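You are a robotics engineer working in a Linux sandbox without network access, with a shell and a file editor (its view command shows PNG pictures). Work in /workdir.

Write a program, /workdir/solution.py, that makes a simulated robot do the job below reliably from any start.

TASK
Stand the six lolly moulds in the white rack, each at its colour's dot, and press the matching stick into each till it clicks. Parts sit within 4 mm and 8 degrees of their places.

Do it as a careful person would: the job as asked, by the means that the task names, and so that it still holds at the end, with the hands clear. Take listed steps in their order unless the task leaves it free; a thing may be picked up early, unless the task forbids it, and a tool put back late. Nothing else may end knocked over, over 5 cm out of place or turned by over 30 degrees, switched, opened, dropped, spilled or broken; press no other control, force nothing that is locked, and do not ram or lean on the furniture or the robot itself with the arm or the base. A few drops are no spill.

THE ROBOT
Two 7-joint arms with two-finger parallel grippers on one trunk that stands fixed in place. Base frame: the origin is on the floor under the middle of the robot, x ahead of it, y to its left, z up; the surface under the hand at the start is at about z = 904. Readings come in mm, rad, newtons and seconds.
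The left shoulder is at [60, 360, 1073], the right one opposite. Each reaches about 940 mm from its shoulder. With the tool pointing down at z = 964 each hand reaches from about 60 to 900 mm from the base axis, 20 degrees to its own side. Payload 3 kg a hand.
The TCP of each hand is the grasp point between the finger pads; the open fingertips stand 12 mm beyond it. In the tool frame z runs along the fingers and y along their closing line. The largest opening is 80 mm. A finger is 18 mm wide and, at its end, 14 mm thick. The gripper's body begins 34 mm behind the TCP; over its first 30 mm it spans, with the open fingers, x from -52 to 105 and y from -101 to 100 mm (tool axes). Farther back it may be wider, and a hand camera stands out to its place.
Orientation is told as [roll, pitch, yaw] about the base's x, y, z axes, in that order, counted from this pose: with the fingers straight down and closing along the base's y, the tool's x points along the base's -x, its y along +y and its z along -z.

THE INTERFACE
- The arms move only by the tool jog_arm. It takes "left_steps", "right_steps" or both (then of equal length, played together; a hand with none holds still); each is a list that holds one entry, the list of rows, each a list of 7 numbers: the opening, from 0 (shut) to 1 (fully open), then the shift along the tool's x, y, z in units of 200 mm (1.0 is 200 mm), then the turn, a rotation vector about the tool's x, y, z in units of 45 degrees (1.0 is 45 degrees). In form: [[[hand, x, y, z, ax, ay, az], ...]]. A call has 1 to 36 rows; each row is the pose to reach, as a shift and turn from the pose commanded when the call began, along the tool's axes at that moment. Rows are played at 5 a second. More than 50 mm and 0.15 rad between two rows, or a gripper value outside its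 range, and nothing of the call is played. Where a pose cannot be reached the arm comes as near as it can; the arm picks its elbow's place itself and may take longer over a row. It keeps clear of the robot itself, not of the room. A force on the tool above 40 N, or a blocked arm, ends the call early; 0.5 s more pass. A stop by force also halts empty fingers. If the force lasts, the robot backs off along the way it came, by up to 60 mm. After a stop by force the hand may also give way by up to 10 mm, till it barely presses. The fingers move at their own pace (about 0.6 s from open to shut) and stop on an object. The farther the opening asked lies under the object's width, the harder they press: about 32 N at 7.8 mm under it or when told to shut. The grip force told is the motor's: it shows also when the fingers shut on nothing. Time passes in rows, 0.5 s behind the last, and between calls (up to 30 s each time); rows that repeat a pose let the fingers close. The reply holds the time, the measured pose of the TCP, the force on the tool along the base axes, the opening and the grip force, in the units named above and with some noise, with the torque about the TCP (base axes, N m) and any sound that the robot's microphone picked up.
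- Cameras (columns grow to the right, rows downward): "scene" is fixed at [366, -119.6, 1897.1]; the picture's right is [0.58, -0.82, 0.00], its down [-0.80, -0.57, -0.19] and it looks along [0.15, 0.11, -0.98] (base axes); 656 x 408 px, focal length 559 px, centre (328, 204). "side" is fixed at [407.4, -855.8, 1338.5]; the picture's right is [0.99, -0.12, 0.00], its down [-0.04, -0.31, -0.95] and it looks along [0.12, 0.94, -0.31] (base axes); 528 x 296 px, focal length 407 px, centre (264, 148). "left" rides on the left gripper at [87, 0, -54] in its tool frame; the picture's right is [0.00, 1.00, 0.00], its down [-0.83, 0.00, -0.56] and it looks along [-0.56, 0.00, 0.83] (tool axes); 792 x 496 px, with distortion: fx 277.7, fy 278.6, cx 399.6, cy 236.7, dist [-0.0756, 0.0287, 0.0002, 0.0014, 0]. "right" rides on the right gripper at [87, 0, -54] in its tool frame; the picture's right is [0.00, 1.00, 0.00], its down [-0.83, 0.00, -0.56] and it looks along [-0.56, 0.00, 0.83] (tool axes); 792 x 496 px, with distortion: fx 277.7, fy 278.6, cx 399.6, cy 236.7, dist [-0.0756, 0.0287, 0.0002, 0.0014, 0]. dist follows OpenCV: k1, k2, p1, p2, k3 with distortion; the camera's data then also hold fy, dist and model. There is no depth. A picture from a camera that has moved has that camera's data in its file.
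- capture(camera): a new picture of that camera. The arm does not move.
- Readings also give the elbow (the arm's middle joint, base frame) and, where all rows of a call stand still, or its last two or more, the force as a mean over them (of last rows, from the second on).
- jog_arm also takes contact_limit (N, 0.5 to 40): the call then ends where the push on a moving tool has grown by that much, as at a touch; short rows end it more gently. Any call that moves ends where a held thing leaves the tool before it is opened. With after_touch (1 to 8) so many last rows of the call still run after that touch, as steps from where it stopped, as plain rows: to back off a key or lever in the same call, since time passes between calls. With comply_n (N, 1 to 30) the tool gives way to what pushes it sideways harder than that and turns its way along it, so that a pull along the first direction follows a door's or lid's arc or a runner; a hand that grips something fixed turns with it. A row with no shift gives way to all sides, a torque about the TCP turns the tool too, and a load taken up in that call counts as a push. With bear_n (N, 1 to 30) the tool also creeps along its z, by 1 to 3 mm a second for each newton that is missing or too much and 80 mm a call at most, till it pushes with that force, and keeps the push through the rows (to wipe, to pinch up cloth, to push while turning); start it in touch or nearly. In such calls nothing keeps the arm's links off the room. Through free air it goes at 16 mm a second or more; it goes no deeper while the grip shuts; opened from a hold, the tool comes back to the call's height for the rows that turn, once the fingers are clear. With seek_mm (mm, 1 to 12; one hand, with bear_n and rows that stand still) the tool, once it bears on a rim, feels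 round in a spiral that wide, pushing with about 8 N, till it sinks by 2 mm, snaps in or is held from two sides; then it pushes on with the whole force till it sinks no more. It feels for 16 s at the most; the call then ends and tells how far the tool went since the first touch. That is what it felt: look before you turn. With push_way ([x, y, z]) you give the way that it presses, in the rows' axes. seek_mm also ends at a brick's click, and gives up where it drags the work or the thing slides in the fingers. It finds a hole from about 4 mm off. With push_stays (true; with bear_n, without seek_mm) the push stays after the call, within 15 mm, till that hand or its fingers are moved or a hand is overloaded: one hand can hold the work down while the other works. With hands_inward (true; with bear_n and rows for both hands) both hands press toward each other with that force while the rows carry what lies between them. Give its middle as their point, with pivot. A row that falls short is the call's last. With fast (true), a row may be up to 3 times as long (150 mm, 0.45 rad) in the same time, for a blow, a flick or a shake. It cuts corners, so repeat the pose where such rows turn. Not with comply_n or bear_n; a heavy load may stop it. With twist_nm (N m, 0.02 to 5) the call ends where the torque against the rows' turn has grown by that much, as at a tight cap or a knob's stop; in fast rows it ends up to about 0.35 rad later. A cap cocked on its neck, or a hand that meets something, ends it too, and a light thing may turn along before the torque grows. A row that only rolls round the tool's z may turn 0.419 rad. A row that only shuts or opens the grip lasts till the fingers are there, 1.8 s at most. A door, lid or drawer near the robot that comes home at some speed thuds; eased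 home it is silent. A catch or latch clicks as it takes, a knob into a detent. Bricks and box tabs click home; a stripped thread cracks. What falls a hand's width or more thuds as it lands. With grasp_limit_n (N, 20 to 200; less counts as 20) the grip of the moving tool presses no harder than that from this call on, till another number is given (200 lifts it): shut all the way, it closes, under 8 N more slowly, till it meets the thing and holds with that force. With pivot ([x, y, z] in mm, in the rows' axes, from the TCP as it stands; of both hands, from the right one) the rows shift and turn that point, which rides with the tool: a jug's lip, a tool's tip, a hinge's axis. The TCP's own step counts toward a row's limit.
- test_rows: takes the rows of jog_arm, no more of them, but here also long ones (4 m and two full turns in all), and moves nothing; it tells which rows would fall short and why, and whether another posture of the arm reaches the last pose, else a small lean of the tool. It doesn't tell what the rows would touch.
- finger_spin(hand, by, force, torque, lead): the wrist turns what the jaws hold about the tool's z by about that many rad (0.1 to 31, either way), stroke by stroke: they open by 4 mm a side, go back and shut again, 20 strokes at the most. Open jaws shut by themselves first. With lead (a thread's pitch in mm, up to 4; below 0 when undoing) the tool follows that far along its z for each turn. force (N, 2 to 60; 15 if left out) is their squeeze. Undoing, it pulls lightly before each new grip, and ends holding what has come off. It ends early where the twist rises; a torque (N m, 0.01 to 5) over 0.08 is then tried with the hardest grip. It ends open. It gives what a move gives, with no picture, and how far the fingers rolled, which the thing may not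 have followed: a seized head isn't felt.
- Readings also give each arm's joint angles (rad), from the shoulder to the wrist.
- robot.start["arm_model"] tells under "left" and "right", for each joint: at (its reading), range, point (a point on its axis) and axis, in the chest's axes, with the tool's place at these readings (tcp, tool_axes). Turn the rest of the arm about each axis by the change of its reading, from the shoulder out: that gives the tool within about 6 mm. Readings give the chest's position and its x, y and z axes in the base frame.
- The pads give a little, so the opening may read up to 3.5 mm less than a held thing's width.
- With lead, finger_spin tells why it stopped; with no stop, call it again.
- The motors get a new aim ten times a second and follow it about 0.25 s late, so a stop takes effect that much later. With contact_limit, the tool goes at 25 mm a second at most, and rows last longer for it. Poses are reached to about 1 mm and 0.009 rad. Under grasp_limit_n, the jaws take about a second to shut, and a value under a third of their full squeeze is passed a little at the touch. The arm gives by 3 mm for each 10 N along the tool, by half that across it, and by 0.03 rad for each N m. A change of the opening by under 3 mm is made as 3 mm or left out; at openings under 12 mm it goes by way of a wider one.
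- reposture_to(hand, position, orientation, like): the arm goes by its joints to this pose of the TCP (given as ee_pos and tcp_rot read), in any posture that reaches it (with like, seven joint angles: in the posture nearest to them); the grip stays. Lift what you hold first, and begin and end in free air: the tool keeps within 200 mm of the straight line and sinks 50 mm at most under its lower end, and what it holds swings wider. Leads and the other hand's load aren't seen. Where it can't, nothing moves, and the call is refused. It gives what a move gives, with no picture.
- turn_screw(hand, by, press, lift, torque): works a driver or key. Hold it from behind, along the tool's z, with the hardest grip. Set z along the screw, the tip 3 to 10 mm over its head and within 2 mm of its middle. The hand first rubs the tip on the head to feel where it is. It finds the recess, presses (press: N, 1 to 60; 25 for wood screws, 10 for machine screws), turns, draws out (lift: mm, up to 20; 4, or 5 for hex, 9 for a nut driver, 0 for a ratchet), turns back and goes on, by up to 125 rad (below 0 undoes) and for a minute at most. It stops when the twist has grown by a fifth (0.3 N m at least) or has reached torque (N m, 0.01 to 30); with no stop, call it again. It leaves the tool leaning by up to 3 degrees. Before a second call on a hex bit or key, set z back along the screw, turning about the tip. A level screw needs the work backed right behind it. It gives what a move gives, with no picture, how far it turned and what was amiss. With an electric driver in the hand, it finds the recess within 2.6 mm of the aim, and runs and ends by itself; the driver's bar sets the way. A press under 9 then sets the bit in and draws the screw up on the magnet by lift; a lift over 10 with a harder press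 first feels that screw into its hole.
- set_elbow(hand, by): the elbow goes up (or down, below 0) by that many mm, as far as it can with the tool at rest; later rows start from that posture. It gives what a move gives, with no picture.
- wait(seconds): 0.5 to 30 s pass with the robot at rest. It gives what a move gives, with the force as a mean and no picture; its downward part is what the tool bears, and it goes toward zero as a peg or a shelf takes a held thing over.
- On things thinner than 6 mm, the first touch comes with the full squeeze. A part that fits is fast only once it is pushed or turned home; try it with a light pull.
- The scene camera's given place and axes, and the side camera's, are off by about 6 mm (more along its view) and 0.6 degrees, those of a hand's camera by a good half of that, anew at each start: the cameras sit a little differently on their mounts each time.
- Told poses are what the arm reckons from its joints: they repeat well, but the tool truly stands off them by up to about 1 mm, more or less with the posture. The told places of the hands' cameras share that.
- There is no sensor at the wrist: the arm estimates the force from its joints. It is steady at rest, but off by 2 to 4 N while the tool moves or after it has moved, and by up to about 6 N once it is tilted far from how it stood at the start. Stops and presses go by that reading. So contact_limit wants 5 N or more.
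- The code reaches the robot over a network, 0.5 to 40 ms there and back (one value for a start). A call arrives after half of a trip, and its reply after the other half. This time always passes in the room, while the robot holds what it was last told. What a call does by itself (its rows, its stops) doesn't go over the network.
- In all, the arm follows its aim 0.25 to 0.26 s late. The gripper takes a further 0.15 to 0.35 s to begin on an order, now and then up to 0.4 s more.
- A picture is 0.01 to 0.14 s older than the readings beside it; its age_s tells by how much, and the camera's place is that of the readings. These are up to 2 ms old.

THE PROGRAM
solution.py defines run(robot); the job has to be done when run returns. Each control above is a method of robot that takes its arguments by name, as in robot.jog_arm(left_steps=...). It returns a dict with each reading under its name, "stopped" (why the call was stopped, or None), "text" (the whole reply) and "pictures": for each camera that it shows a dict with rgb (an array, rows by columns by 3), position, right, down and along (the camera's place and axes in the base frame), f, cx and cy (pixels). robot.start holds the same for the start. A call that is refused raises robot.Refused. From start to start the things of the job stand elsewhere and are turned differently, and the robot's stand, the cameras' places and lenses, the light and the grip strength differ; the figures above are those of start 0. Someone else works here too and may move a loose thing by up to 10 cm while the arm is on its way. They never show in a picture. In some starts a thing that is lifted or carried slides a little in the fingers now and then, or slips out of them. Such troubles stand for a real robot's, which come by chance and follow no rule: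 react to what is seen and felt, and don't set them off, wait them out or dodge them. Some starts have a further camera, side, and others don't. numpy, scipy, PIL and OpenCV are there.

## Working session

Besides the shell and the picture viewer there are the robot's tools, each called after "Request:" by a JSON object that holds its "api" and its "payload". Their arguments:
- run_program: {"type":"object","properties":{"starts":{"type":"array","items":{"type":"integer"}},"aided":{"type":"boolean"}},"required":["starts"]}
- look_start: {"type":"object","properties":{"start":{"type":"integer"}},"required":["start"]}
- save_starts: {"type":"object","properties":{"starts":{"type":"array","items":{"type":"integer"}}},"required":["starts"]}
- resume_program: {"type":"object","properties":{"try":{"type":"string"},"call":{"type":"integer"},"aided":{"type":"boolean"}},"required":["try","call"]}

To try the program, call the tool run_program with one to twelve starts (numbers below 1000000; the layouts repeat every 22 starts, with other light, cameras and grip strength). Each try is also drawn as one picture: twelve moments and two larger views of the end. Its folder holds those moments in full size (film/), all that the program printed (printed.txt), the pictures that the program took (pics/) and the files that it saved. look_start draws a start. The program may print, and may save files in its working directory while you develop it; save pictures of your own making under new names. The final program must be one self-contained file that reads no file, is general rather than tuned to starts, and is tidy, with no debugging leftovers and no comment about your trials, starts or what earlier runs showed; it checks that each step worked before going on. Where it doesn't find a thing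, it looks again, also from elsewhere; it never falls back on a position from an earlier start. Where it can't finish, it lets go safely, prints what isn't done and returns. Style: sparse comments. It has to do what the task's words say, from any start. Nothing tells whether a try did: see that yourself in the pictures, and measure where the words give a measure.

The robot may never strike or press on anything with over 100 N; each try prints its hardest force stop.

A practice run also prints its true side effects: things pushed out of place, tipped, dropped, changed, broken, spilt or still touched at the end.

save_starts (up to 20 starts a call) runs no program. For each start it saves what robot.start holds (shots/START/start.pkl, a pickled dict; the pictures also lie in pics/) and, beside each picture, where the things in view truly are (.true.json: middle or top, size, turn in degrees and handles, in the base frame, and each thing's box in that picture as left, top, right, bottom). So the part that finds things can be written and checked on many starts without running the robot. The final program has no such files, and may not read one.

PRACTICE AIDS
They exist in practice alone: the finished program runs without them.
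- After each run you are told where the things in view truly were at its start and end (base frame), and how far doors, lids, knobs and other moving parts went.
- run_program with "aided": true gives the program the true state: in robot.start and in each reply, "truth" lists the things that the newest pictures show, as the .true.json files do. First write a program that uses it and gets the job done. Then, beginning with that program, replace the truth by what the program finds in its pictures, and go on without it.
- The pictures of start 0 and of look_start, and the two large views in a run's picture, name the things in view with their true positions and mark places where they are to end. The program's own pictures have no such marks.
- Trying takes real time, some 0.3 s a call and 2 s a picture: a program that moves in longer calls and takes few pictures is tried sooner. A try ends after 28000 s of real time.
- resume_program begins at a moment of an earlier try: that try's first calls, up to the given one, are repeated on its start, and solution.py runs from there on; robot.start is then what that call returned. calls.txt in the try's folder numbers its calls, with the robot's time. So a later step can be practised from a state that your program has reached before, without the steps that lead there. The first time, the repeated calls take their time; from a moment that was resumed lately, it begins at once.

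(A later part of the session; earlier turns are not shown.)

```bash
cd /workdir; cat src/g_job.py
```

```text
# ---------------------------------------------------------------- the job

SURVEY = np.array([(60, 148, 212, 0, 0, -1.57), (95, 90, 205, 0, 0, 0),
                   (-25, 105, 215, 0, 0, 0.95), (-190, 130, 250, 0, 0.3, 0)])
UNSEEN = boxes((-380, 260, -340, 340, 0, 150))
ROUNDS, TRIES = 40, 14
# Where a part's foot may be instead (mm across and along the fingers' closing line), likeliest first.
FEELS = ((0, 0), (-3.5, 0), (3.5, 0), (0, 2.5), (0, -2.5), (-7, 0), (7, 0))
Load = collections.namedtuple('Load', 'part hand hold width')


def other(hand):
    return HANDS[hand == 'left']


def carried(load, margin=0.0):
    return gripper(load.width) + load.part.shape.solids.at(inv(load.hold)).grown(margin)


class Job:
    def __init__(self, robot):
        self.body, self.scene, self.load = Body(robot), None, None
        self.spots = SURVEY

    def planner(self, scene=None):
        return Planner(scene or self.scene, self.body.arms, self.body.random)

    def world(self, hand, without=None):
        robot = self.body.solids(other(hand)) + self.body.arms[hand].keep_off
        return robot + self.scene.surfaces() + self.scene.obstacles(without)

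    @contextlib.contextmanager
    def risking(self, tool):
        """If this goes wrong, later plans shun the tool pose."""
        self.scene.snags.append(tool)
        yield
        self.scene.snags.pop()

    def go(self, hand, poses, solids, world, speed=1.0, opening=None):
        """Move to the first pose, if there is a free way and the arm can go on through the others."""
        arm = self.body.arms[hand]
        self.body.straighten(hand, solids, world)
        way = self.body.route(hand, self.body.joints(hand), poses[0], solids, world)
        if way is None:
            return False
        joints, strain = arm.track(way[1], poses[None], slack=0.05)
        if not np.isfinite(strain).all() or arm.solids(joints).clearance(world, 0).min() < -5:
            note(self, '  refused', strain.max(), arm.solids(joints).clearance(world, 0).min())  #D
            return False
        self.body.follow(hand, way[0], speed, opening)
        return True

    def park(self, hand):
        home = self.body.arms[hand].home
        away = apart(self.body.tool(hand), home)[0] > 20
        if away and not self.go(hand, home[None], gripper(80), self.world(hand), opening=80):
            raise Trouble('the %s hand has no free way back' % hand)

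    # ---- looking

    def find_kitchen(self):
        body = self.body
        rack = find_rack([body.view(name, picture) for name, picture in body.state['pictures'].items()])
        crowd = boxes((420, 1000, -900, 900, 0, COUNTER_HEIGHT + 225),
                      (620, 1000, -900, 900, COUNTER_HEIGHT + 500, 3000))
        for hand, offset in itertools.product(HANDS * 2, ((130, -330), (130, -500), (0, 0))):
            if rack is None:
                goal = shifted(body.arms[hand].home, (offset[0], offset[1] * body.arms[hand].side, 0))
                with contextlib.suppress(Trouble):
                    self.go(hand, goal[None], gripper(80), crowd + body.solids(other(hand)))
                rack = find_rack([body.look(hand), body.look('scene')])
        self.scene = None if rack is None else Scene(rack)

    def look_round(self, hand, spots):
        """Pictures from above the counter, each taken as near its spot as the arm gets."""
        arm, views = self.body.arms[hand], []
        world = self.world(hand)
        if gripper(80).at(self.body.tool(hand)).clearance(UNSEEN.at(self.scene.kitchen), 9) > 8:
            world = world + UNSEEN.at(self.scene.kitchen)
        for spot in spots:
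            T = self.scene.kitchen @ from_swing(spot * np.tile((1, arm.side), 3))
            goals = shifted(T, np.outer(np.arange(0, 200, 15), unit((arm.points[0] - T[:3, 3]) * (1, 1, 0))))
            joints, strain = arm.reach(goals, arm.rest)
            room = np.minimum(gripper(80).at(goals).clearance(world, 20), arm.solids(joints).clearance(world, 20))
            goals = goals[(strain < 0.8) & (room > 8)][:2]
            if any(self.go(hand, goal[None], gripper(80), world, opening=80) for goal in goals):
                views.append(self.body.look(hand))
        return views

    def survey(self):
        """Look at everything with both hands, each time from other spots, and bring the scene up to date."""
        scene, spots = self.scene, self.spots
        self.spots = SURVEY + self.body.random.uniform(-1, 1, SURVEY.shape) * (25, 20, 0, 0, 0, 0.2)
        self.park('right')
        views = self.look_round('left', spots)
        self.park('left')
        views.append(self.body.look('scene'))
        views += self.look_round('right', spots[::-1])
        if scene.slots is None:
            scene.study_rack(views)
        elif not scene.follow_rack(views):
            rack = find_rack(views)
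            if rack is None or not scene.follow_rack(views, rack, (12, 8, 5, 3, 1.5, 1)):
                raise Trouble('the rack is not to be seen')
        if scene.slots is None:
            raise Trouble('the dots cannot be told apart')
        scene.locate(views)
        for part in scene.parts:
            part.tries += 3 * (part.T is None)
        note(self, 'survey', scene.rack[:3, 3], [p.name for p in scene.parts if p.T is None])  #D
        keep(self, 'survey', views)  #D

    def check(self, part, view):
        """See that the rack and the other parts are still where they were."""
        scene = self.scene
        keep(self, 'check', [view], part, part.T)  #D
        if not scene.follow_rack([view]):
            raise Trouble('the rack has moved')
        for neighbour in scene.parts:
            if neighbour is part or neighbour.T is None or neighbour.doubted:
                continue
            if scene.missing(neighbour, [view]):
                neighbour.doubted = True
                raise Trouble('the %s has moved' % neighbour.name)

    def look_at_load(self, play=0.0):
        """Correct the hold by a picture; `play` (rad) is how far the part may have turned as the fingers shut."""
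        part, hand, hold, _ = self.load
        view = self.body.look(hand)
        fit = self.scene.in_hand(part, view.tool @ inv(hold), view, play)
        note(self, '  hand %.2f %d' % fit[1:], offset(inv(hold), inv(view.tool) @ fit.T))  #D
        keep(self, 'hand', [view], part, fit.T)  #D
        if fit.agreement < (0.3 if part.tries < 2 else 0.2):
            raise Trouble('the %s does not show in the hand' % part.name)
        self.load, part.T = self.load._replace(hold=inv(fit.T) @ view.tool), fit.T
        try:
            self.check(part, view)
        finally:
            part.T = None

    # ---- handling

    def approach(self, part, picks):
        """Bring a hand over the part for the best pick that it can get to."""
        for pick in picks[:10]:
            hand = pick.hand
            self.park(other(hand))
            world = self.world(hand)
            height = clear_height(pick.tool, pick.slant, gripper(pick.opening), world)
            way = withdrawn(pick.tool, np.array([height, 14, 0]), pick.slant)
            self.scene.snags.append(pick.tool)
            if self.go(hand, way, gripper(pick.opening) + fingers(self.body.gap(hand)), world, opening=pick.opening):
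                self.scene.snags.pop()
                note(self, 'take', part.name, hand, 'cost %.1f' % pick.cost, desc(pick.tool), *((pick.hold[:3, 3], 'w', pick.width) if isinstance(pick, Pick) else ('DRAG', pick.shift)), 'op %.0f' % pick.opening)  #D
                return pick
        raise Trouble('there is no free way to the %s' % part.name)

    def sight(self, part, picks):
        """Approach and look closely; gives the corrected pick if the part lies much as expected."""
        pick, planned = self.approach(part, picks), part.T
        view = self.body.look(pick.hand)
        fit = self.scene.measure(part, view)
        note(self, '  hover %.2f %d' % fit[1:], offset(part.T, fit.T))  #D
        keep(self, 'hover', [view], part, fit.T)  #D
        if fit.agreement > (0.35 if part.tries < 2 else 0.2):
            part.T = fit.T
        elif fit.seen > 25:
            raise Trouble('the %s is not where it was' % part.name)
        self.check(part, view)
        distance, angle = apart(planned, part.T)
        return pick._replace(tool=part.T @ inv(planned) @ pick.tool) if distance < 5 and angle < 0.1 else None

    def drag(self, part, drags):
        """Draw a part that the fingers can't get round into the open."""
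        part.tries += 1 if drags else 4
        body, drag = self.body, self.sight(part, drags)
        if drag is None:
            return
        hand, steps = drag.hand, int(norm(drag.shift) // 40) + 1
        self.scene.snags.append(drag.tool)
        if body.descend(hand, raised(drag.tool, -6), 5, drag.slant) > 11:
            raise Trouble('the fingers met something on the way to the %s' % part.name)
        for _ in range(steps):
            body.aims[hand] = tool = body.tool(hand)
            stroke = shifted(tool, np.linspace(0, drag.shift / steps, 9))
            if body.play(hand, stroke, bear_n=6, push_way=(-tool[2, :3]).tolist()):
                break
            part.T = shifted(part.T, drag.shift / steps)
            note(self, '  dragged', body.tool(hand)[:3, 3], body.state[hand + '_wrist_force'])  #D
            keep(self, 'drag', [body.look(hand)], part, part.T)  #D
            if body.tool(hand)[2, 3] < drag.tool[2, 3] - 7:
                break
        body.aims[hand] = body.tool(hand)
        body.play(hand, raised(body.aims[hand], np.array([6, 12, 12])))
        body.aims[hand] = body.tool(hand)
        body.rise(hand, clear_height(body.aims[hand], drag.slant, gripper(0), self.world(hand)), drag.slant)

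    def take(self, part, picks):
        """Grip and lift the part; a stick that already stands in its mould is pressed home instead."""
        body, scene = self.body, self.scene
        pick = self.sight(part, picks) or self.sight(part, self.planner().picks(part, 30))
        if pick is None:
            raise Trouble('the %s is hard to make out' % part.name)
        hand, tool, sunk = pick.hand, pick.tool, part.shape is STICK and scene.in_place(part, 3)
        with self.risking(tool):
            if body.descend(hand, tool, 8, pick.slant) > 4:
                raise Trouble('the fingers met something on the way to the %s' % part.name)
            if body.state['stopped']:
                body.aims[hand] = raised(body.tool(hand), 1)
            body.grip(hand, 0)
            note(self, '  gap', body.gap(hand))  #D
            if body.gap(hand) < max(1.5, pick.width - 8):
                raise Trouble('the fingers missed the %s' % part.name)
            if scene.socketed(part) and not sunk and body.creep(hand, raised(tool, 20)[None], 7) < -5:
                body.play(hand, tool[None])
                raise Trouble('the %s jams' % part.name)
        steady = apart(part.T @ pick.hold, tool)[1] < 0.02 and part.shape.ups(part.T)[:, 2].max() > np.cos(0.06)
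        seat = raised(tool, (scene.goal(part) - part.T)[2, 3])
        self.load, part.T = Load(part, hand, pick.hold, pick.width), None
        part.clicked = sunk and self.press(hand, seat) < 3
        if part.clicked:
            return self.let_go(scene.goal(part))
        body.rise(hand, clear_height(body.aims[hand], pick.slant, carried(self.load, 4), self.world(hand)), pick.slant)
        self.look_at_load(0.0 if steady else 0.08)

    def bring(self, to_goal):
        """Carry the load to above a place for it; gives the part's pose at that place and whether it is its goal."""
        (part, hand, hold, _), solids = self.load, carried(self.load, 4)
        world, puts = self.world(hand), self.planner().puts(*self.load, to_goal)[:12]
        for from_higher in (False, True):
            if from_higher:
                self.go(hand, raised(self.body.aims[hand], 130)[None], solids, world, 0.7)
            for put in puts:
                heights = np.array([clear_height(put.tool, 0, solids, world), 14, 0])
                if self.go(hand, raised(put.tool, heights), solids, world, 0.7):
                    note(self, '  put', 'goal' if put.final else 'stop', 'cost %.1f' % put.cost, desc(put.tool), (put.tool @ inv(hold))[:3, 3], from_higher)  #D
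                    return put.tool @ inv(hold), put.final
        part.detours.append(hold)
        raise Trouble('there is no free way with the %s' % part.name)

    def press(self, hand, seat):
        """Push down to the seat and a little beyond, until it clicks; gives the height left to go."""
        self.body.clicked = False
        for heights, force in (((19, 14, 10, 7, 4, 2, 0, -2, -4), 28), ((-5, -6.5, -8, -10, -12, -14, -16), 20)):
            heights = np.minimum(heights, (self.body.aims[hand] - seat)[2, 3])
            self.body.creep(hand, raised(seat, np.unique(heights)[::-1]), force)
            left = (self.body.tool(hand) - seat)[2, 3]
            note(self, '  press %.1f' % left, self.body.state[hand + '_wrist_force'], self.body.clicked)  #D
            if self.body.clicked or self.body.state['stopped'] or self.body.push(hand) > 22:
                break
        return left

    def insert(self, place):
        """Put the load into its slot or its mould, feeling for the opening if it lands on the rim."""
        body, (part, hand, hold, _) = self.body, self.load
        lever, hop = hold[2, 3] - part.shape.corners[:, 2].min(), 0
        for across, along in FEELS:
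            seat = place @ hold @ pose((0, along, 0), turn(-across / lever * EY))
            if part.shape is MOULD:
                left, hop = body.descend(hand, raised(seat, -12), 7, hop=hop) - 12, 5
                note(self, '  lowered %.1f' % left, across, along, body.state[hand + '_wrist_force'])  #D
                if left < 20:
                    return left > -9
            elif body.descend(hand, raised(seat, 25), 8, hop=hop) > 3:
                hop = 5
            else:
                left, hop = self.press(hand, seat), 20
                if body.clicked or left < 3:
                    return body.clicked or left > -9
        return False

    def let_go(self, place):
        body, (part, hand, _, width) = self.body, self.load
        if body.push(hand) > 6:
            body.play(hand, raised(body.tool(hand), 0.5)[None])
        body.grip(hand, max(width, body.gap(hand)) + SPARE)
        self.load, part.T = None, place
        body.rise(hand, clear_height(body.aims[hand], 0, gripper(body.opening[hand]), self.world(hand)), speed=0.5)
        part.clicked |= part.shape is STICK and body.clicked and self.scene.in_place(part)

    def put(self, to_goal):
        """Put the load at its goal if that is wanted and the hold allows it, else on the free counter."""
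        body, scene, (part, hand) = self.body, self.scene, self.load[:2]
        for attempt in range(4):
            place, final = self.bring(to_goal)
            rack, planned = scene.rack, self.load.hold
            self.look_at_load()
            distance, angle = apart(planned, self.load.hold)
            if (distance > 5 or angle > 0.12) and attempt < 3:
                continue
            above = body.aims[hand][2, 3]
            if final:
                place = scene.rack @ inv(rack) @ place
                if self.insert(place):
                    self.let_go(place)
                    if not scene.done(part):
                        raise Trouble('the %s did not click' % part.name)
                    return
                scene.snags.append(place @ self.load.hold)
                to_goal = False
            elif body.descend(hand, raised(place @ self.load.hold, -4), 7) < 14:
                part.detours.append(self.load.hold)
                return self.let_go(place)
            body.rise(hand, above - body.aims[hand][2, 3])
        raise Trouble('the %s would not go down' % part.name)

    def ready(self, part):
        """Moulds come first; a stick's turn comes when no mould is left to try."""
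        return part.shape is MOULD or (self.scene.in_place(self.scene.partner(part))
                                       and not any(p.shape is MOULD for p in self.waiting(lost=True)))

    def waiting(self, lost=False):
        return [part for part in self.scene.parts
                if not self.scene.done(part) and part.tries < TRIES and (lost or part.T is not None)]

    def advance(self, part, picks):
        """Take the part to its goal, or to the free counter if its turn has not come."""
        while picks and part.tries < TRIES:
            part.tries += 1
            self.take(part, picks)
            if self.load:
                self.put(self.ready(part))
            picks = self.ready(part) and not self.scene.in_place(part) and self.planner().picks(part, 10)

    def foresight(self, part):
        """A planner for the time when the other parts are in the rack."""
        later = copy.deepcopy(self.scene, {id(thing): thing for thing in (MOULD, STICK, part)})
        for p in later.parts:
            if p is not part and (p.shape is MOULD or part.shape is STICK):
                p.T = later.goal(p)
        return self.planner(later)

    def eased(self, part, cost, later):
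        """Whether a part that is awkward to take has been drawn to a better place."""
        drags = cost > AWKWARD and part.tries < 7 and self.planner().drags(part, later, min(cost - 5, COSTLY))
        if drags:
            self.drag(part, drags)
        return bool(drags)

    def easiest(self):
        """The next part and its picks; the search widens only while nothing easy turns up."""
        planner, parts = self.planner(), list(filter(self.ready, self.waiting()))
        upright = [part for part in parts if part.T[2, 2] > 0.97]
        for effort, some, most in ((0, upright, 6), (5, parts, 18), (40, parts, np.inf)):
            picks, part = min(((planner.picks(part, effort), part) for part in some),
                              key=lambda option: cheapest(option[0]), default=([], None))
            if cheapest(picks) < most:
                return part, picks
        return None

    def work(self):
        """First clear away what the filled rack would shut in; then go from the easiest part to the hardest."""
        for part in self.waiting():
            if part.T[2, 2] < 0.97 and apply(inv(self.scene.rack), part.T[:3, 3])[0] > -165:
                now, later = self.planner(), self.foresight(part)
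                then, now.tables = cheapest(later.picks(part, 20)), later.tables
                picks = now.picks(part, 20)
                note(self, 'pressing?', part.name, '%.1f %.1f' % (cheapest(picks), then))  #D
                if self.eased(part, min(cheapest(picks), then), later):
                    return
                if cheapest(picks) + 2 < then:
                    self.advance(part, picks)
        for part, picks in iter(self.easiest, None):
            if self.eased(part, cheapest(picks), self.planner()):
                return
            self.advance(part, picks)
        for part in filter(self.ready, self.waiting()):
            self.drag(part, self.planner().drags(part, self.planner(), np.inf))

    def holding(self, hand):
        if self.load and self.load.hand == hand:
            self.body.grip(hand, 0)
            return self.body.gap(hand) > 1.5
        return False

    def recover(self):
        """Get the hands empty and clear of everything."""
        body = self.body
        for hand in HANDS:
            if self.holding(hand):
                with contextlib.suppress(Trouble):
                    body.rise(hand, clear_height(body.aims[hand], 0, carried(self.load, 4), self.world(hand)))
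                    self.bring(False)
            if self.holding(hand):
                body.descend(hand, raised(body.aims[hand], COUNTER_HEIGHT - body.aims[hand][2, 3]), 7)
                self.let_go(None)
            elif gripper(body.gap(hand)).at(body.aims[hand]).clearance(self.world(hand), 20) < 15:
                body.grip(hand, max(body.opening[hand], body.gap(hand) + 6))
                body.rise(hand, clear_height(body.aims[hand], 1, gripper(body.opening[hand]), self.world(hand)), 1)
        self.load = None


def run(robot):
    job, troubled = Job(robot), False
    job.find_kitchen()
    if job.scene is None:
        return print('Not done: the rack was not found.')
    for _ in range(ROUNDS):
        try:
            if troubled:
                job.recover()
            troubled = False
            job.survey()
            if not any(map(job.ready, job.waiting(lost=True))):
                break
            job.work()
        except Trouble as trouble:
            troubled = True
            print('Looking again, since %s.' % trouble)
            note(job, 'TROUBLE', trouble)  #D
            if DEBUG_STOP(job): break  #D
    if troubled:
        with contextlib.suppress(Trouble):
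            job.recover()
    for hand in HANDS:
        with contextlib.suppress(Trouble):
            job.park(hand)
    undone = [part.name for part in job.scene.parts if not job.scene.done(part)]
    print('Not done: %s.' % ', '.join(undone) if undone else 'All six moulds stand in the rack with their sticks in.')
    finish(job)  #D
```

```bash
cd /workdir; bash dev/build.sh dev; cat src/z_debug.py; cat dev/odd.sh dev/lg.sh; ls runs | tail -8
```

```text
import pickle, time
np.set_printoptions(precision=1, suppress=True, linewidth=200)
LOG, KEPT, T0, TROUBLES = [], [], time.time(), []
def note(job, *a):
    line = '%d %s' % (job.body.state['time'], ' '.join(str(x) for x in a))
    LOG.append(line)
    open('log.txt', 'a').write(line + '\n')
def trace(body, hand, rows, options):
    s = body.state
    body.calls = getattr(body, 'calls', 0) + 1
    open('log.txt', 'a').write('      . %.1f %s n%d %s e%s F%s g%.1f %s %s\n' % (s['time'], hand[0], len(rows), rows[-1][:3, 3].round(), (body.tool(hand) - rows[-1])[:3, 3], np.array(s[hand + '_wrist_force']), body.gap(hand), (s['stopped'] or '')[:90] + ' '.join('!!' + l[:160] for l in s.get('text', '').split('\n') if 'leant' in l or 'reach' in l), s.get('heard') or ('' if isinstance(options, dict) else np.abs(options).max().round(2))))
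def trace_posture(body, hand, ideal, room, sway):
    open('log.txt', 'a').write('      . drift %.2f room %.0f sway %.0f\n' % (np.abs(ideal - body.joints(hand)).max(), room, sway))
def desc(T):
    s = to_swing(T); return 'tilt %.0f yaw %.0f' % (np.degrees(norm(s[3:5])), np.degrees(s[5]))
def offset(A, B):
    return np.r_[B[:3, 3] - A[:3, 3], np.degrees(rotvec(B[:3, :3] @ A[:3, :3].T))]
def keep(job, kind, views, part=None, T=None):
    sc = job.scene
    rec = dict(kind=kind, time=job.body.state['time'], part=part and sc.parts.index(part), T=T, rack=sc.rack, kitchen=sc.kitchen, board=sc.board, slots=sc.slots,
               parts=[p.T for p in sc.parts], load=job.load and (job.load.hand, job.load.hold, job.load.width),
               truth=TRUTH.copy(), state={k: v for k, v in job.body.state.items() if k not in ('pictures', 'text', 'arm_model')},
               views=[] if kind == 'check' else [dict(name=v.name, jpg=cv2.imencode('.png', v.rgb)[1] if False else cv2.imencode('.jpg', v.rgb[..., ::-1], [cv2.IMWRITE_JPEG_QUALITY, 97, cv2.IMWRITE_JPEG_SAMPLING_FACTOR, 0x111111])[1], gap=v.gap, told=v.told, focal=v.focal, centre=v.centre, dist=v.dist,
                           offset=v.mount.offset, white=v.mount.white, robot=(v.robot.T, v.robot.half, v.robot.radius)) for v in views])
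    if part is not None and part.name in TRUTH and kind != 'check':
        t = TRUTH[part.name]; open('log.txt', 'a').write('        true err %s tilt %.0f/%s\n' % (T[:3, 3] - t['centre'], np.degrees(np.arccos(np.clip(T[2, 2], -1, 1))), t.get('tilt')))
    with open('kept.pkl', 'ab') as f: pickle.dump(rec, f)
def DEBUG_STOP(job):
    TROUBLES.append(1); return len(TROUBLES) >= MAXT
def finish(job):
    print('sim %d real %d cpu %d' % (job.body.state['time'], time.time() - T0, time.process_time()))
MAXT = 12
TRUTH = {}
_run = run
def run(robot):
    class Spy:
        def __getattr__(self, name): return getattr(robot, name)
        def capture(self, camera):
            r = robot.capture(camera=camera)
            for t in r.get('truth', []): TRUTH[t['name'].replace('lolly ', '')] = t
            return r
    _run(Spy())
#!/bin/bash
# anomalies of a run number
for d in /workdir/runs/$1_*; do echo "== $(basename $d): takes $(grep -c ' take ' $d/log.txt) surveys $(grep -c ' survey ' $d/log.txt)"
grep -E '!!|refused|TROUBLE|thud|passed its limit|blocked|True$|DRAG|dragged|crack' $d/log.txt | grep -v ' press ' | sed 's/  */ /g' | cut -c1-${2:-170}
grep -E 'lowered' $d/log.txt | awk '($3>2.5||$3<-3||$4!=0||$5!=0)' | sed 's/  */ /g'
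grep -E ' press ' $d/log.txt | grep False | sed 's/  */ /g'
grep -E 'survey' $d/log.txt | grep "'" | sed 's/  */ /g'
done
#!/bin/bash
grep -v '^      \.' /workdir/runs/$1/log.txt | awk '/true err/{sub(/true err/,"T"); printf " |%s", $0; next}{printf "\n%s", $0}' | sed 's/  */ /g; s/\[ /[/g' | cut -c1-${2:-150}
029_start1017
029_start1031
030_start1017
030_start49
031_start1017
031_start27
031_start49
031_start5
```

Request:
{"api": "run_program", "payload": {"starts": [49,23,33], "aided": true}}

```text
start 49: the program ran to its end; ended at 1210 s after 449 calls; force stops 0; side effects: none; picture: runs/032_start49/film.png
truly, at the start (base frame, mm): red lolly mould middle [813.0, -172.0, 954.0], turned -90.0 degrees; orange lolly mould middle [841.0, -387.0, 922.0], turned -86.0 degrees; yellow lolly mould middle [878.0, 77.0, 914.0], turned 150.0 degrees; green lolly mould middle [813.0, -226.0, 954.0], turned -90.0 degrees; blue lolly mould middle [813.0, -118.0, 954.0], turned -90.0 degrees; purple lolly mould middle [907.0, -60.0, 922.0], turned 177.0 degrees; red lolly stick middle [632.0, -233.0, 929.0], turned 179.0 degrees; orange lolly stick middle [517.0, 72.0, 919.0], turned 128.0 degrees; yellow lolly stick middle [584.0, -280.0, 965.0], turned -90.0 degrees; green lolly stick middle [584.0, -64.0, 965.0], turned -90.0 degrees; blue lolly stick middle [584.0, -172.0, 965.0], turned -90.0 degrees; purple lolly stick middle [584.0, -118.0, 965.0], turned -90.0 degrees; toaster lever middle [711.0, 180.0, 1030.0], slid to -0.0 (shut 0.0, open 76.0); toaster browning dial middle [602.0, 150.0, 942.0], turned to 100.0 degrees (shut 0.0, open 250.0); kitchen scale tare button middle [569.0, -526.0, 923.0], slid to -0.0 (shut 0.0, open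 2.0); kitchen scale middle [660.0, -480.0, 913.0], turned -96.0 degrees
truly, at the end (base frame, mm): red lolly mould middle [703.0, -11.0, 961.0], turned 90.0 degrees; orange lolly mould middle [703.0, -64.0, 961.0], turned -91.0 degrees; yellow lolly mould middle [704.0, -119.0, 961.0], turned -90.0 degrees; green lolly mould middle [703.0, -174.0, 961.0], turned 90.0 degrees; blue lolly mould middle [704.0, -228.0, 961.0], turned 90.0 degrees; purple lolly mould middle [704.0, -281.0, 961.0], turned -90.0 degrees; red lolly stick middle [703.0, -12.0, 998.0], turned 90.0 degrees; orange lolly stick middle [703.0, -64.0, 999.0], turned 89.0 degrees; yellow lolly stick middle [703.0, -119.0, 998.0], turned -90.0 degrees; green lolly stick middle [703.0, -174.0, 998.0], turned -90.0 degrees; blue lolly stick middle [703.0, -227.0, 998.0], turned -90.0 degrees; purple lolly stick middle [704.0, -281.0, 999.0], turned -90.0 degrees; kitchen scale tare button middle [569.0, -526.0, 923.0], slid to -0.0 (shut 0.0, open 2.0); kettle switch middle [624.0, 402.0, 942.0], turned to 0.0 degrees (shut 0.0, open 14.0); kettle lid middle [721.0, 454.0, 1119.0], turned to -0.0 degrees (shut 0.0, open 82.0); mug middle [605.0, -650.0, 951.0], turned -110.0 degrees
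truly, parts that move: toaster lever slides from 0 (shut) to 76 (open) mm: -0 at the start, -0 to -0 on the way, -0 at the end; toaster browning dial turns from 0 (shut) to 250 (open) degrees: 100 at the start, 100 to 100 on the way, 100 at the end; kitchen scale tare button slides from 0 (shut) to 2 (open) mm: -0 at the start, -0 to -0 on the way, -0 at the end; toaster cancel button slides from 0 (shut) to 2 (open) mm: -0 at the start, -0 to -0 on the way, -0 at the end; kettle switch turns from 0 (shut) to 14 (open) degrees: 0 at the start, 0 to 0 on the way, 0 at the end; kettle lid turns from 0 (shut) to 82 (open) degrees: -0 at the start, -0 to -0 on the way, -0 at the end; dial turns from 0 (shut) to 355 (open) degrees: 0 at the start, 0 to 0 on the way, 0 at the end
Looking again, since there is no free way with the red mould.
Looking again, since the yellow mould is not where it was.
Looking again, since there is no free way with the red mould.
All six moulds stand in the rack with their sticks in.
sim 1210 real 2860 cpu 724

start 23: the program ran to its end; ended at 742 s after 305 calls; force stops 0; side effects: none; picture: runs/032_start23/film.png
truly, at the start (base frame, mm): red lolly mould middle [763.0, -122.0, 954.0], turned -90.0 degrees; orange lolly mould middle [770.0, -336.0, 914.0], turned -1.0 degrees; yellow lolly mould middle [830.0, 114.0, 914.0], turned -42.0 degrees; green lolly mould middle [763.0, -176.0, 954.0], turned -90.0 degrees; blue lolly mould middle [763.0, -68.0, 954.0], turned -90.0 degrees; purple lolly mould middle [723.0, -1.0, 954.0], turned -79.0 degrees; red lolly stick middle [534.0, -176.0, 965.0], turned -90.0 degrees; orange lolly stick middle [538.0, 121.0, 927.0], turned -159.0 degrees; yellow lolly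 stick middle [534.0, -230.0, 965.0], turned -90.0 degrees; green lolly stick middle [534.0, -14.0, 965.0], turned -90.0 degrees; blue lolly stick middle [534.0, -122.0, 965.0], turned -90.0 degrees; purple lolly stick middle [534.0, -68.0, 965.0], turned -90.0 degrees; toaster lever middle [661.0, 230.0, 1030.0], slid to -0.0 (shut 0.0, open 76.0); toaster browning dial middle [552.0, 200.0, 942.0], turned to 100.0 degrees (shut 0.0, open 250.0); toaster cancel button middle [555.0, 260.0, 942.0], slid to -0.0 (shut 0.0, open 2.0); toaster middle [692.0, 230.0, 999.0], turned -90.0 degrees
truly, at the end (base frame, mm): red lolly mould middle [654.0, 41.0, 961.0], turned -90.0 degrees; orange lolly mould middle [654.0, -13.0, 961.0], turned -90.0 degrees; yellow lolly mould middle [655.0, -67.0, 961.0], turned -90.0 degrees; green lolly mould middle [655.0, -122.0, 961.0], turned -89.0 degrees; blue lolly mould middle [655.0, -175.0, 961.0], turned -90.0 degrees; purple lolly mould middle [655.0, -229.0, 961.0], turned -90.0 degrees; red lolly stick middle [654.0, 41.0, 999.0], turned -90.0 degrees; orange lolly stick middle [654.0, -12.0, 998.0], turned 90.0 degrees; yellow lolly stick middle [655.0, -68.0, 998.0], turned -90.0 degrees; green lolly stick middle [655.0, -121.0, 998.0], turned -90.0 degrees; blue lolly stick middle [655.0, -175.0, 998.0], turned -90.0 degrees; purple lolly stick middle [655.0, -228.0, 998.0], turned -90.0 degrees; kitchen scale tare button middle [519.0, -476.0, 923.0], slid to -0.0 (shut 0.0, open 2.0); kettle switch middle [573.0, 453.0, 942.0], turned to 0.0 degrees (shut 0.0, open 14.0); mug middle [555.0, -600.0, 951.0], turned -110.0 degrees; toaster cancel button middle [555.0, 260.0, 942.0], slid to -0.0 (shut 0.0, open 2.0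)
truly, parts that move: toaster lever slides from 0 (shut) to 76 (open) mm: -0 at the start, -0 to -0 on the way, -0 at the end; toaster browning dial turns from 0 (shut) to 250 (open) degrees: 100 at the start, 100 to 100 on the way, 100 at the end; toaster cancel button slides from 0 (shut) to 2 (open) mm: -0 at the start, -0 to -0 on the way, -0 at the end; kitchen scale tare button slides from 0 (shut) to 2 (open) mm: -0 at the start, -0 to -0 on the way, -0 at the end; kettle switch turns from 0 (shut) to 14 (open) degrees: 0 at the start, 0 to 0 on the way, 0 at the end; dial turns from 0 (shut) to 355 (open) degrees: 0 at the start, 0 to 0 on the way, 0 at the end
Looking again, since the fingers missed the orange stick.
All six moulds stand in the rack with their sticks in.
sim 742 real 1765 cpu 280

start 33: the program ran to its end; ended at 648 s after 273 calls; force stops 0; side effects: none; picture: runs/032_start33/film.png
truly, at the start (base frame, mm): red lolly mould middle [763.0, -122.0, 954.0], turned -90.0 degrees; orange lolly mould middle [763.0, -230.0, 954.0], turned -90.0 degrees; yellow lolly mould middle [836.0, 57.0, 914.0], turned -92.0 degrees; green lolly mould middle [763.0, -176.0, 954.0], turned -90.0 degrees; blue lolly mould middle [763.0, -68.0, 954.0], turned -90.0 degrees; purple lolly mould middle [847.0, -20.0, 914.0], turned 103.0 degrees; red lolly stick middle [534.0, -176.0, 965.0], turned -90.0 degrees; orange lolly stick middle [433.0, -3.0, 919.0], turned 17.0 degrees; yellow lolly stick middle [534.0, -230.0, 965.0], turned -90.0 degrees; green lolly stick middle [534.0, -14.0, 965.0], turned -90.0 degrees; blue lolly stick middle [534.0, -122.0, 965.0], turned -90.0 degrees; purple lolly stick middle [534.0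, -68.0, 965.0], turned -90.0 degrees; toaster lever middle [661.0, 230.0, 1030.0], slid to -0.0 (shut 0.0, open 76.0); toaster browning dial middle [552.0, 200.0, 942.0], turned to 100.0 degrees (shut 0.0, open 250.0); toaster cancel button middle [555.0, 260.0, 942.0], slid to -0.0 (shut 0.0, open 2.0); toaster middle [692.0, 230.0, 999.0], turned -90.0 degrees
truly, at the end (base frame, mm): red lolly mould middle [653.0, 38.0, 961.0], turned -90.0 degrees; orange lolly mould middle [653.0, -16.0, 961.0], turned 90.0 degrees; yellow lolly mould middle [654.0, -70.0, 961.0], turned -90.0 degrees; green lolly mould middle [653.0, -124.0, 961.0], turned 90.0 degrees; blue lolly mould middle [653.0, -178.0, 961.0], turned -90.0 degrees; purple lolly mould middle [654.0, -232.0, 961.0], turned 90.0 degrees; red lolly stick middle [653.0, 37.0, 999.0], turned -90.0 degrees; orange lolly stick middle [653.0, -16.0, 998.0], turned -91.0 degrees; yellow lolly stick middle [654.0, -70.0, 998.0], turned -90.0 degrees; green lolly stick middle [653.0, -123.0, 998.0], turned -90.0 degrees; blue lolly stick middle [653.0, -178.0, 998.0], turned -90.0 degrees; purple lolly stick middle [654.0, -231.0, 998.0], turned -90.0 degrees; kitchen scale tare button middle [519.0, -476.0, 923.0], slid to -0.0 (shut 0.0, open 2.0); kettle switch middle [573.0, 453.0, 942.0], turned to 0.0 degrees (shut 0.0, open 14.0); kettle lid middle [671.0, 505.0, 1119.0], turned to -0.0 degrees (shut 0.0, open 82.0); mug middle [555.0, -600.0, 951.0], turned -110.0 degrees
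truly, parts that move: toaster lever slides from 0 (shut) to 76 (open) mm: -0 at the start, -0 to -0 on the way, -0 at the end; toaster browning dial turns from 0 (shut) to 250 (open) degrees: 100 at the start, 100 to 100 on the way, 100 at the end; toaster cancel button slides from 0 (shut) to 2 (open) mm: -0 at the start, -0 to -0 on the way, -0 at the end; kitchen scale tare button slides from 0 (shut) to 2 (open) mm: -0 at the start, -0 to -0 on the way, -0 at the end; kettle switch turns from 0 (shut) to 14 (open) degrees: 0 at the start, 0 to 0 on the way, 0 at the end; kettle lid turns from 0 (shut) to 82 (open) degrees: -0 at the start, -0 to -0 on the way, -0 at the end; dial turns from 0 (shut) to 355 (open) degrees: 0 at the start, 0 to 0 on the way, 0 at the end
All six moulds stand in the rack with their sticks in.
sim 647 real 1547 cpu 227
```

```bash
cd /workdir; bash dev/odd.sh 032; bash dev/lg.sh 032_start49 170 | head -150
```

```text
== 032_start23: takes 20 surveys 3
285 refused inf 0.0
285 refused inf 0.0
285 refused inf 0.0
352 refused 0.12706200918540353 -13.78628916041977
352 refused 0.10131412401826329 -13.995443104457067
352 refused 0.1230350522305464 -13.217562902999816
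576 TROUBLE the fingers missed the orange stick
== 032_start33: takes 18 surveys 2
280 refused inf 0.0
556 press 1.3 [-1.8, 2.4, 7.1] False
== 032_start49: takes 25 surveys 7
69 take yellow mould right cost 51.8 tilt 46 yaw -105 DRAG [ -0. -25. 0.] op 0
75 dragged [873. 20.3 935.8] [4.3, 4.4, 5.1]
150 take yellow mould right cost 30.6 tilt 38 yaw -101 DRAG [ -0. -25. 0.] op 0
155 dragged [867.1 0.1 936. ] [2.1, 2.8, 5.3]
296 TROUBLE there is no free way with the red mould
 . 298.6 r n5 [ 810. -151. 1111.] e[ 0.5 1. -34.5] F[ 0.2 -0.4 0.1] g22.3 !!right hand out of reach, approached as far as the arm can: row 1 (row 1: the arm is stretched;
420 TROUBLE the yellow mould is not where it was
594 TROUBLE there is no free way with the red mould
 . 596.5 r n5 [ 810. -156. 1113.] e[ -0.9 0.4 -31.7] F[-0.1 0.2 0.1] g22.2 !!right hand out of reach, approached as far as the arm can: row 2 (row 2: the arm is stretched
941 refused 0.0 -7.765103764593022
949 put goal cost 1.2 tilt 30 yaw -90 [703. -65.2 960.7] True
1102 press 7.0 [-2.9, -1.9, 20.6] False
1104 press -1.7 [0.6, -0.3, 25.3] False

30 survey [703.3 -145.2 913.7] []
30 pressing? orange mould 10.8 10.8
30 pressing? yellow mould inf inf
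69 take yellow mould right cost 51.8 tilt 46 yaw -105 DRAG [-0. -25. 0.] op 0
69 hover 0.90 102 [0.1 -0. -0.2 0. 0.1 -0.3] | T [-1.2 0.2 -0.4] tilt 88/88
75 dragged [873. 20.3 935.8] [4.3, 4.4, 5.1] | T [-2.2 -1.8 -0.4] tilt 88/88
112 survey [702.6 -145.7 913.7] []
112 pressing? orange mould 10.9 10.8
112 pressing? yellow mould 30.1 38.7
150 take yellow mould right cost 30.6 tilt 38 yaw -101 DRAG [-0. -25. 0.] op 0
150 hover 0.90 106 [0.3 0.2 -0.3 -0.2 -0.1 0.3] | T [-0.6 0.1 -0.5] tilt 88/88
155 dragged [867.1 0.1 936. ] [2.1, 2.8, 5.3] | T [-0.6 -2.9 -0.5] tilt 88/88
196 survey [702.6 -145.6 913.7] []
196 pressing? orange mould 10.9 10.8
196 pressing? yellow mould 18.8 18.5
196 pressing? purple mould 7.7 6.4
196 pressing? red stick 13.2 14.5
234 take blue mould right cost 2.4 tilt 15 yaw -90 [0. 0. 30.] w 23.0 op 35
234 hover 0.69 87 [0.5 -0.3 -0.2 0.3 -0.1 -0.2] | T [-1.1 -0.9 -0.7] tilt 0/0
238 gap 22.1
241 hand 0.61 120 [-1. -0.4 0.7 0.1 0.3 -0.1] | T [-0.3 -0.5 -1.9] tilt 1/0
250 put goal cost 0.1 tilt 15 yaw 90 [703. -226.8 960.7] False
250 hand 0.75 119 [-0.4 0.3 0.3 -0.2 0. 0.1] | T [-0.5 0.6 -1.7] tilt 0/1
254 lowered -1.3 0 0 [-0.8, 0.0, 2.7]
288 take red mould right cost 5.4 tilt 4 yaw 89 [22.1 0. 32.6] w 23.0 op 37
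288 hover 0.66 95 [0.9 0.1 -0.1 -0.1 0. 0.3] | T [-0.5 -0.3 -0.7] tilt 0/0
292 gap 22.3
296 hand 0.64 169 [-0.5 -0.2 0.9 -0.2 -0. -0.2] | T [0.4 -0.1 -0.9] tilt 0/0
296 TROUBLE there is no free way with the red mould
339 survey [702.7 -145.5 913.7] []
339 pressing? orange mould 10.8 10.8
339 pressing? yellow mould 19.0 22.5
376 take yellow mould right cost 19.0 tilt 30 yaw -139 [0. -14.8 -16.7] w 39.0 op 64
376 hover 0.91 105 [0.5 -0. -0.2 0.1 -0.1 -0.1] | T [0. -0.3 -0.3] tilt 88/88
381 gap 34.0
383 hand 0.76 136 [5.1 0.3 5.1 -0.4 0.2 0.6] | T [-0.4 0.2 -1.2] tilt 87/88
400 put stop cost 7.8 tilt 29 yaw -39 [429.2 -265.2 913.6] False
400 hand 0.86 139 [0.2 -0.4 -0.2 0.1 -0.3 0.1] | T [-0.9 0.1 -0.4] tilt 88/89
420 take yellow mould left cost 4.5 tilt 43 yaw 140 [0. -8.5 21. ] w 39.0 op 51
420 hover 0.00 117 [0. 0. 0. -0. -0. -0.] | T [74.2 -14.2 -0.4] tilt 88/88
420 TROUBLE the yellow mould is not where it was
452 survey [702.7 -145.6 913.7] []
452 pressing? orange mould 10.7 10.8
452 pressing? purple mould 7.5 6.4
452 pressing? red stick 13.6 14.3
496 take yellow mould left cost 4.7 tilt 43 yaw 142 [0. -8.5 5. ] w 39.0 op 51
496 hover 0.91 122 [0.4 -0.2 0.4 0. 0. 0. ] | T [-0.4 -0.7 -0. ] tilt 88/88
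500 gap 36.4
502 hand 0.75 103 [-0. 0.3 0.1 0.1 0. -0.1] | T [-0.7 -0.3 -0.5] tilt 88/88
514 put stop cost 3.6 tilt 45 yaw -80 [414.3 -65.2 943.5] False
514 hand 0.76 103 [-0.6 -0.2 0.6 0. -0. 0. ] | T [-0.5 -1.7 -0.2] tilt 0/0
535 take yellow mould right cost 0.0 tilt 0 yaw -170 [0. 0. 30.] w 23.0 op 35
535 hover 0.68 111 [-1.5 1. -0. -0.2 0. 0.3] | T [-1.2 -1.2 -0.5] tilt 0/0
540 gap 22.1
541 hand 0.61 138 [0. -0.1 1.5 0.1 0.4 0. ] | T [-2.3 -0.6 -1.7] tilt 1/0
547 put goal cost 0.0 tilt 0 yaw 90 [702.7 -118.7 960.7] False
547 hand 0.78 138 [0.2 0.1 -0.1 -0.1 0.1 -0. ] | T [-0.4 0.9 -1.6] tilt 0/0
551 lowered -1.0 0 0 [0.5, -1.6, 1.5]
586 take red mould right cost 4.9 tilt 2 yaw -90 [19.4 0. 29.3] w 23.0 op 34
586 hover 0.75 88 [1.1 -1.9 0. 0.1 0.5 3.2] | T [0.9 -1.9 -1.7] tilt 1/0
590 gap 22.3
594 hand 0.62 138 [-0.6 -0.5 0.2 0.3 0.5 0.1] | T [0.9 -2.3 -1.1] tilt 1/0
594 TROUBLE there is no free way with the red mould
641 survey [702.6 -145.9 913.7] []
641 pressing? orange mould 10.8 10.7
641 pressing? purple mould 7.9 6.4
641 pressing? red stick 13.6 14.1
676 take purple mould right cost 7.9 tilt 30 yaw -179 [13.6 0. -13.3] w 23.0 op 36
676 hover 0.89 108 [0.5 0. 0.1 -0. -0.2 0.2] | T [-0.2 0.1 -0.4] tilt 88/88
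680 gap 19.1
681 hand 0.70 136 [-0.1 0.3 0.5 -0.3 0.3 0.4] | T [-0.1 -0.3 -1.1] tilt 88/88
699 put stop cost 4.6 tilt 30 yaw -49 [414.3 -65.2 921.7] False
699 hand 0.75 134 [-0.1 -0.2 0.1 0. -0.1 -0. ] | T [-1.5 0.1 -0.1] tilt 88/88
717 take purple mould right cost 1.4 tilt 43 yaw 130 [0. 0. 30.] w 23.0 op 35
717 hover 0.89 98 [1.4 -0.5 -0.1 0. 0. -0.6] | T [-1.3 -0.7 -0.4] tilt 88/88
721 gap 22.1
723 hand 0.85 137 [-0.7 0. -0.2 -0. -0.2 0. ] | T [-0.8 -1. -0.7] tilt 88/88
728 put goal cost 0.9 tilt 45 yaw 90 [702.5 -280.9 960.6] False
728 hand 0.78 139 [-0.1 -0.2 0.1 0. -0.1 -0.1] | T [-0.4 0.5 -0.7] tilt 1/1
733 lowered -0.4 0 0 [3.9, -1.6, -0.6]
759 take red mould right cost 7.6 tilt 3 yaw 89 [22.4 0. 21. ] w 23.0 op 35
759 hover 0.65 98 [1. 0.1 -0.1 -0.2 0. 0.2] | T [-0.3 -0.1 -0.7] tilt 0/0
763 gap 21.4
767 hand 0.63 188 [-0.7 -0.2 -0.6 -0.2 0.2 -0.1] | T [-0.7 -0.1 -0.7] tilt 1/0
780 put stop cost 3.0 tilt 3 yaw -50 [414.3 -65.2 943.5] False
780 hand 0.63 188 [-0.1 -0.1 0. 0.2 -0.1 -0. ] | T [-0.1 -1.3 -0.9] tilt 0/0
799 take red mould right cost 0.0 tilt 0 yaw 130 [0. 0. 30.] w 23.0 op 35
799 hover 0.70 111 [0.3 0.8 -0.1 -0.2 -0.3 -0.2] | T [-0.4 -0.3 -0.5] tilt 0/0
802 gap 22.1
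804 hand 0.76 139 [-0.5 0.1 0.4 -0.1 0.4 0.1] | T [-1.2 -0.1 -0.4] tilt 0/0
810 put goal cost 0.0 tilt 0 yaw 90 [702.8 -11.3 960.8] False
810 hand 0.75 138 [0.1 0.2 0. -0.2 0.1 0. ] | T [-0.5 1. -1.6] tilt 0/1
814 lowered -0.7 0 0 [0.9, 0.2, 0.7]
834 take green mould right cost 3.6 tilt 15 yaw -179 [0. 0. 30.] w 39.0 op 51
834 hover 0.69 101 [-0.1 0. -0.1 0. -0.1 -1.2] | T [-1.4 -0.3 -0.8] tilt 0/0
838 gap 38.1
841 hand 0.67 154 [-1.1 -0. 1.3 -0.1 0.3 0.1] | T [-1.1 -0.4 -2. ] tilt 1/0
853 put stop cost 3.1 tilt 15 yaw 100 [414.3 -65.2 943.5] False
853 hand 0.79 154 [-0.4 0. 0.2 -0.1 -0.1 -0.1] | T [-0.2 0.6 -2.7] tilt 0/1
867 take green mould right cost 0.0 tilt 0 yaw -170 [0. 0. 30.] w 23.0 op 35
867 hover 0.59 111 [0.2 -0.5 -0. -0.1 -0. -0.3] | T [-0.5 -0.7 -0.5] tilt 0/0
872 gap 22.1
873 hand 0.68 139 [-0.7 -0.2 0.6 0.3 0.3 -0. ] | T [-1.7 -1.1 -1.4] tilt 1/0
880 put goal cost 0.0 tilt 0 yaw 90 [702.7 -173.3 960.7] False
880 hand 0.79 138 [-0.2 0.1 0. 0.1 -0.2 0.1] | T [-0.7 1.3 -2.1] tilt 0/1
885 lowered -0.7 0 0 [1.0, -0.4, 1.6]
899 take orange mould right cost 11.0 tilt 24 yaw 72 [11. 0. 5.] w 23.0 op 48
899 hover 0.89 104 [0.7 -0.5 -0.1 -0.1 -0.3 -0.2] | T [-0.6 -0.2 -0.7] tilt 88/88
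904 gap 20.6
906 hand 0.68 161 [0.2 -0.2 -1.8 0.7 2. -0.7] | T [-0.1 -0.2 -1.9] tilt 89/89
917 put stop cost 5.6 tilt 18 yaw -1 [429.3 -145.2 921.7] False
917 hand 0.69 158 [0.1 -0.1 -0.1 -0.1 0. 0.3] | T [-0.6 -1. -0.5] tilt 88/88
936 take orange mould left cost 2.9 tilt 58 yaw 180 [12. 0. 30.] w 23.0 op 35
936 hover 0.85 90 [0.9 1.1 0.1 -0. 0.1 0.6] | T [-0.9 -0. -0.3] tilt 88/88
940 gap 22.2
941 hand 0.80 122 [-0.6 -0.3 -0.2 0.4 -0.1 -0.2] | T [-0.4 -0.1 0.2] tilt 88/88
941 refused 0.0 -7.765103764593022
949 put goal cost 1.2 tilt 30 yaw -90 [703. -65.2 960.7] True
949 hand 0.73 122 [-0.5 -0.1 0.3 0.1 -0.2 -0. ] | T [-0.7 -1.1 -0.2] tilt 0/0
954 lowered 0.1 0 0 [-2.3, -2.0, -0.8]
967 take green stick right cost 0.0 tilt 0 yaw 90 [0. 0. 36.] w 12.0 op 24
967 hover 0.82 69 [0.2 -0.1 -0. -0.2 -0.2 -0.2] | T [-1. -0.7 -0.6] tilt 0/0
971 gap 11.5
974 hand 0.82 70 [-1.1 0.1 0.6 -0.1 -0.2 -0. ] | T [-0.8 -0. -0.9] tilt 0/0
976 put goal cost 0.0 tilt 0 yaw 90 [702.1 -173.6 997.7] False
976 hand 0.83 64 [-0.3 0. 0.2 -0.1 -0.1 0. ] | T [-0.6 0.5 -1.5] tilt 0/0
982 press -1.1 [0.6, 0.3, 6.9] True
987 take yellow stick right cost 0.0 tilt 0 yaw 89 [0. 0. 36.] w 12.0 op 24
987 hover 0.81 68 [0.4 0.4 -0.1 0. -0. 0.8] | T [-1.2 -0.1 -0.6] tilt 0/0
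991 gap 11.5
994 hand 0.79 72 [-0.7 0.1 0.9 -0. -0.1 0. ] | T [-1. 0.2 -1.1] tilt 0/0
996 put goal cost 0.0 tilt 0 yaw 90 [702.2 -120. 997.7] False
996 hand 0.76 66 [-0. -0. 0. -0.1 -0. -0. ] | T [-0.3 0.8 -1.1] tilt 0/0
1002 press -0.9 [-0.3, 0.0, 7.8] True
1007 take blue stick right cost 0.0 tilt 0 yaw 90 [0. 0. 28.] w 12.0 op 24
1007 hover 0.83 71 [0.3 -0.5 -0.1 -0.1 0. -0.4] | T [-1.2 -0.9 -0.6] tilt 0/0
1011 gap 11.5
1014 hand 0.81 74 [-0.9 0. 0.8 -0.1 -0.1 0. ] | T [-0.1 -0.1 -1.2] tilt 0/0
1016 put goal cost 0.0 tilt 0 yaw 90 [702.4 -227.5 997.7] False
1016 hand 0.79 70 [-0.3 0. 0.2 -0.2 0. -0.1] | T [-0.7 0.1 -1.2] tilt 0/0
1022 press -0.9 [-0.5, -0.9, 7.4] True
1027 take purple stick right cost 0.0 tilt 0 yaw 90 [0. 0. 36.] w 12.0 op 24
1027 hover 0.84 71 [0.4 -0.2 0. -0.2 -0.2 0.4] | T [-0.9 -0.7 -0.5] tilt 0/0
1031 gap 11.5
1034 hand 0.85 70 [-1. -0.4 0.6 0.3 -0.2 0. ] | T [-1. -0.1 -1. ] tilt 0/0
1036 put goal cost 0.0 tilt 0 yaw 90 [702.4 -281.4 997.6] False
1036 hand 0.77 63 [-0.2 0. 0.3 -0.1 -0.1 0. ] | T [-0.4 0.9 -2. ] tilt 0/0
1042 press -0.4 [1.1, -0.5, 7.0] True
1063 take orange stick left cost 9.2 tilt 18 yaw -142 [0. -3. -36.] w 10.6 op 23
```

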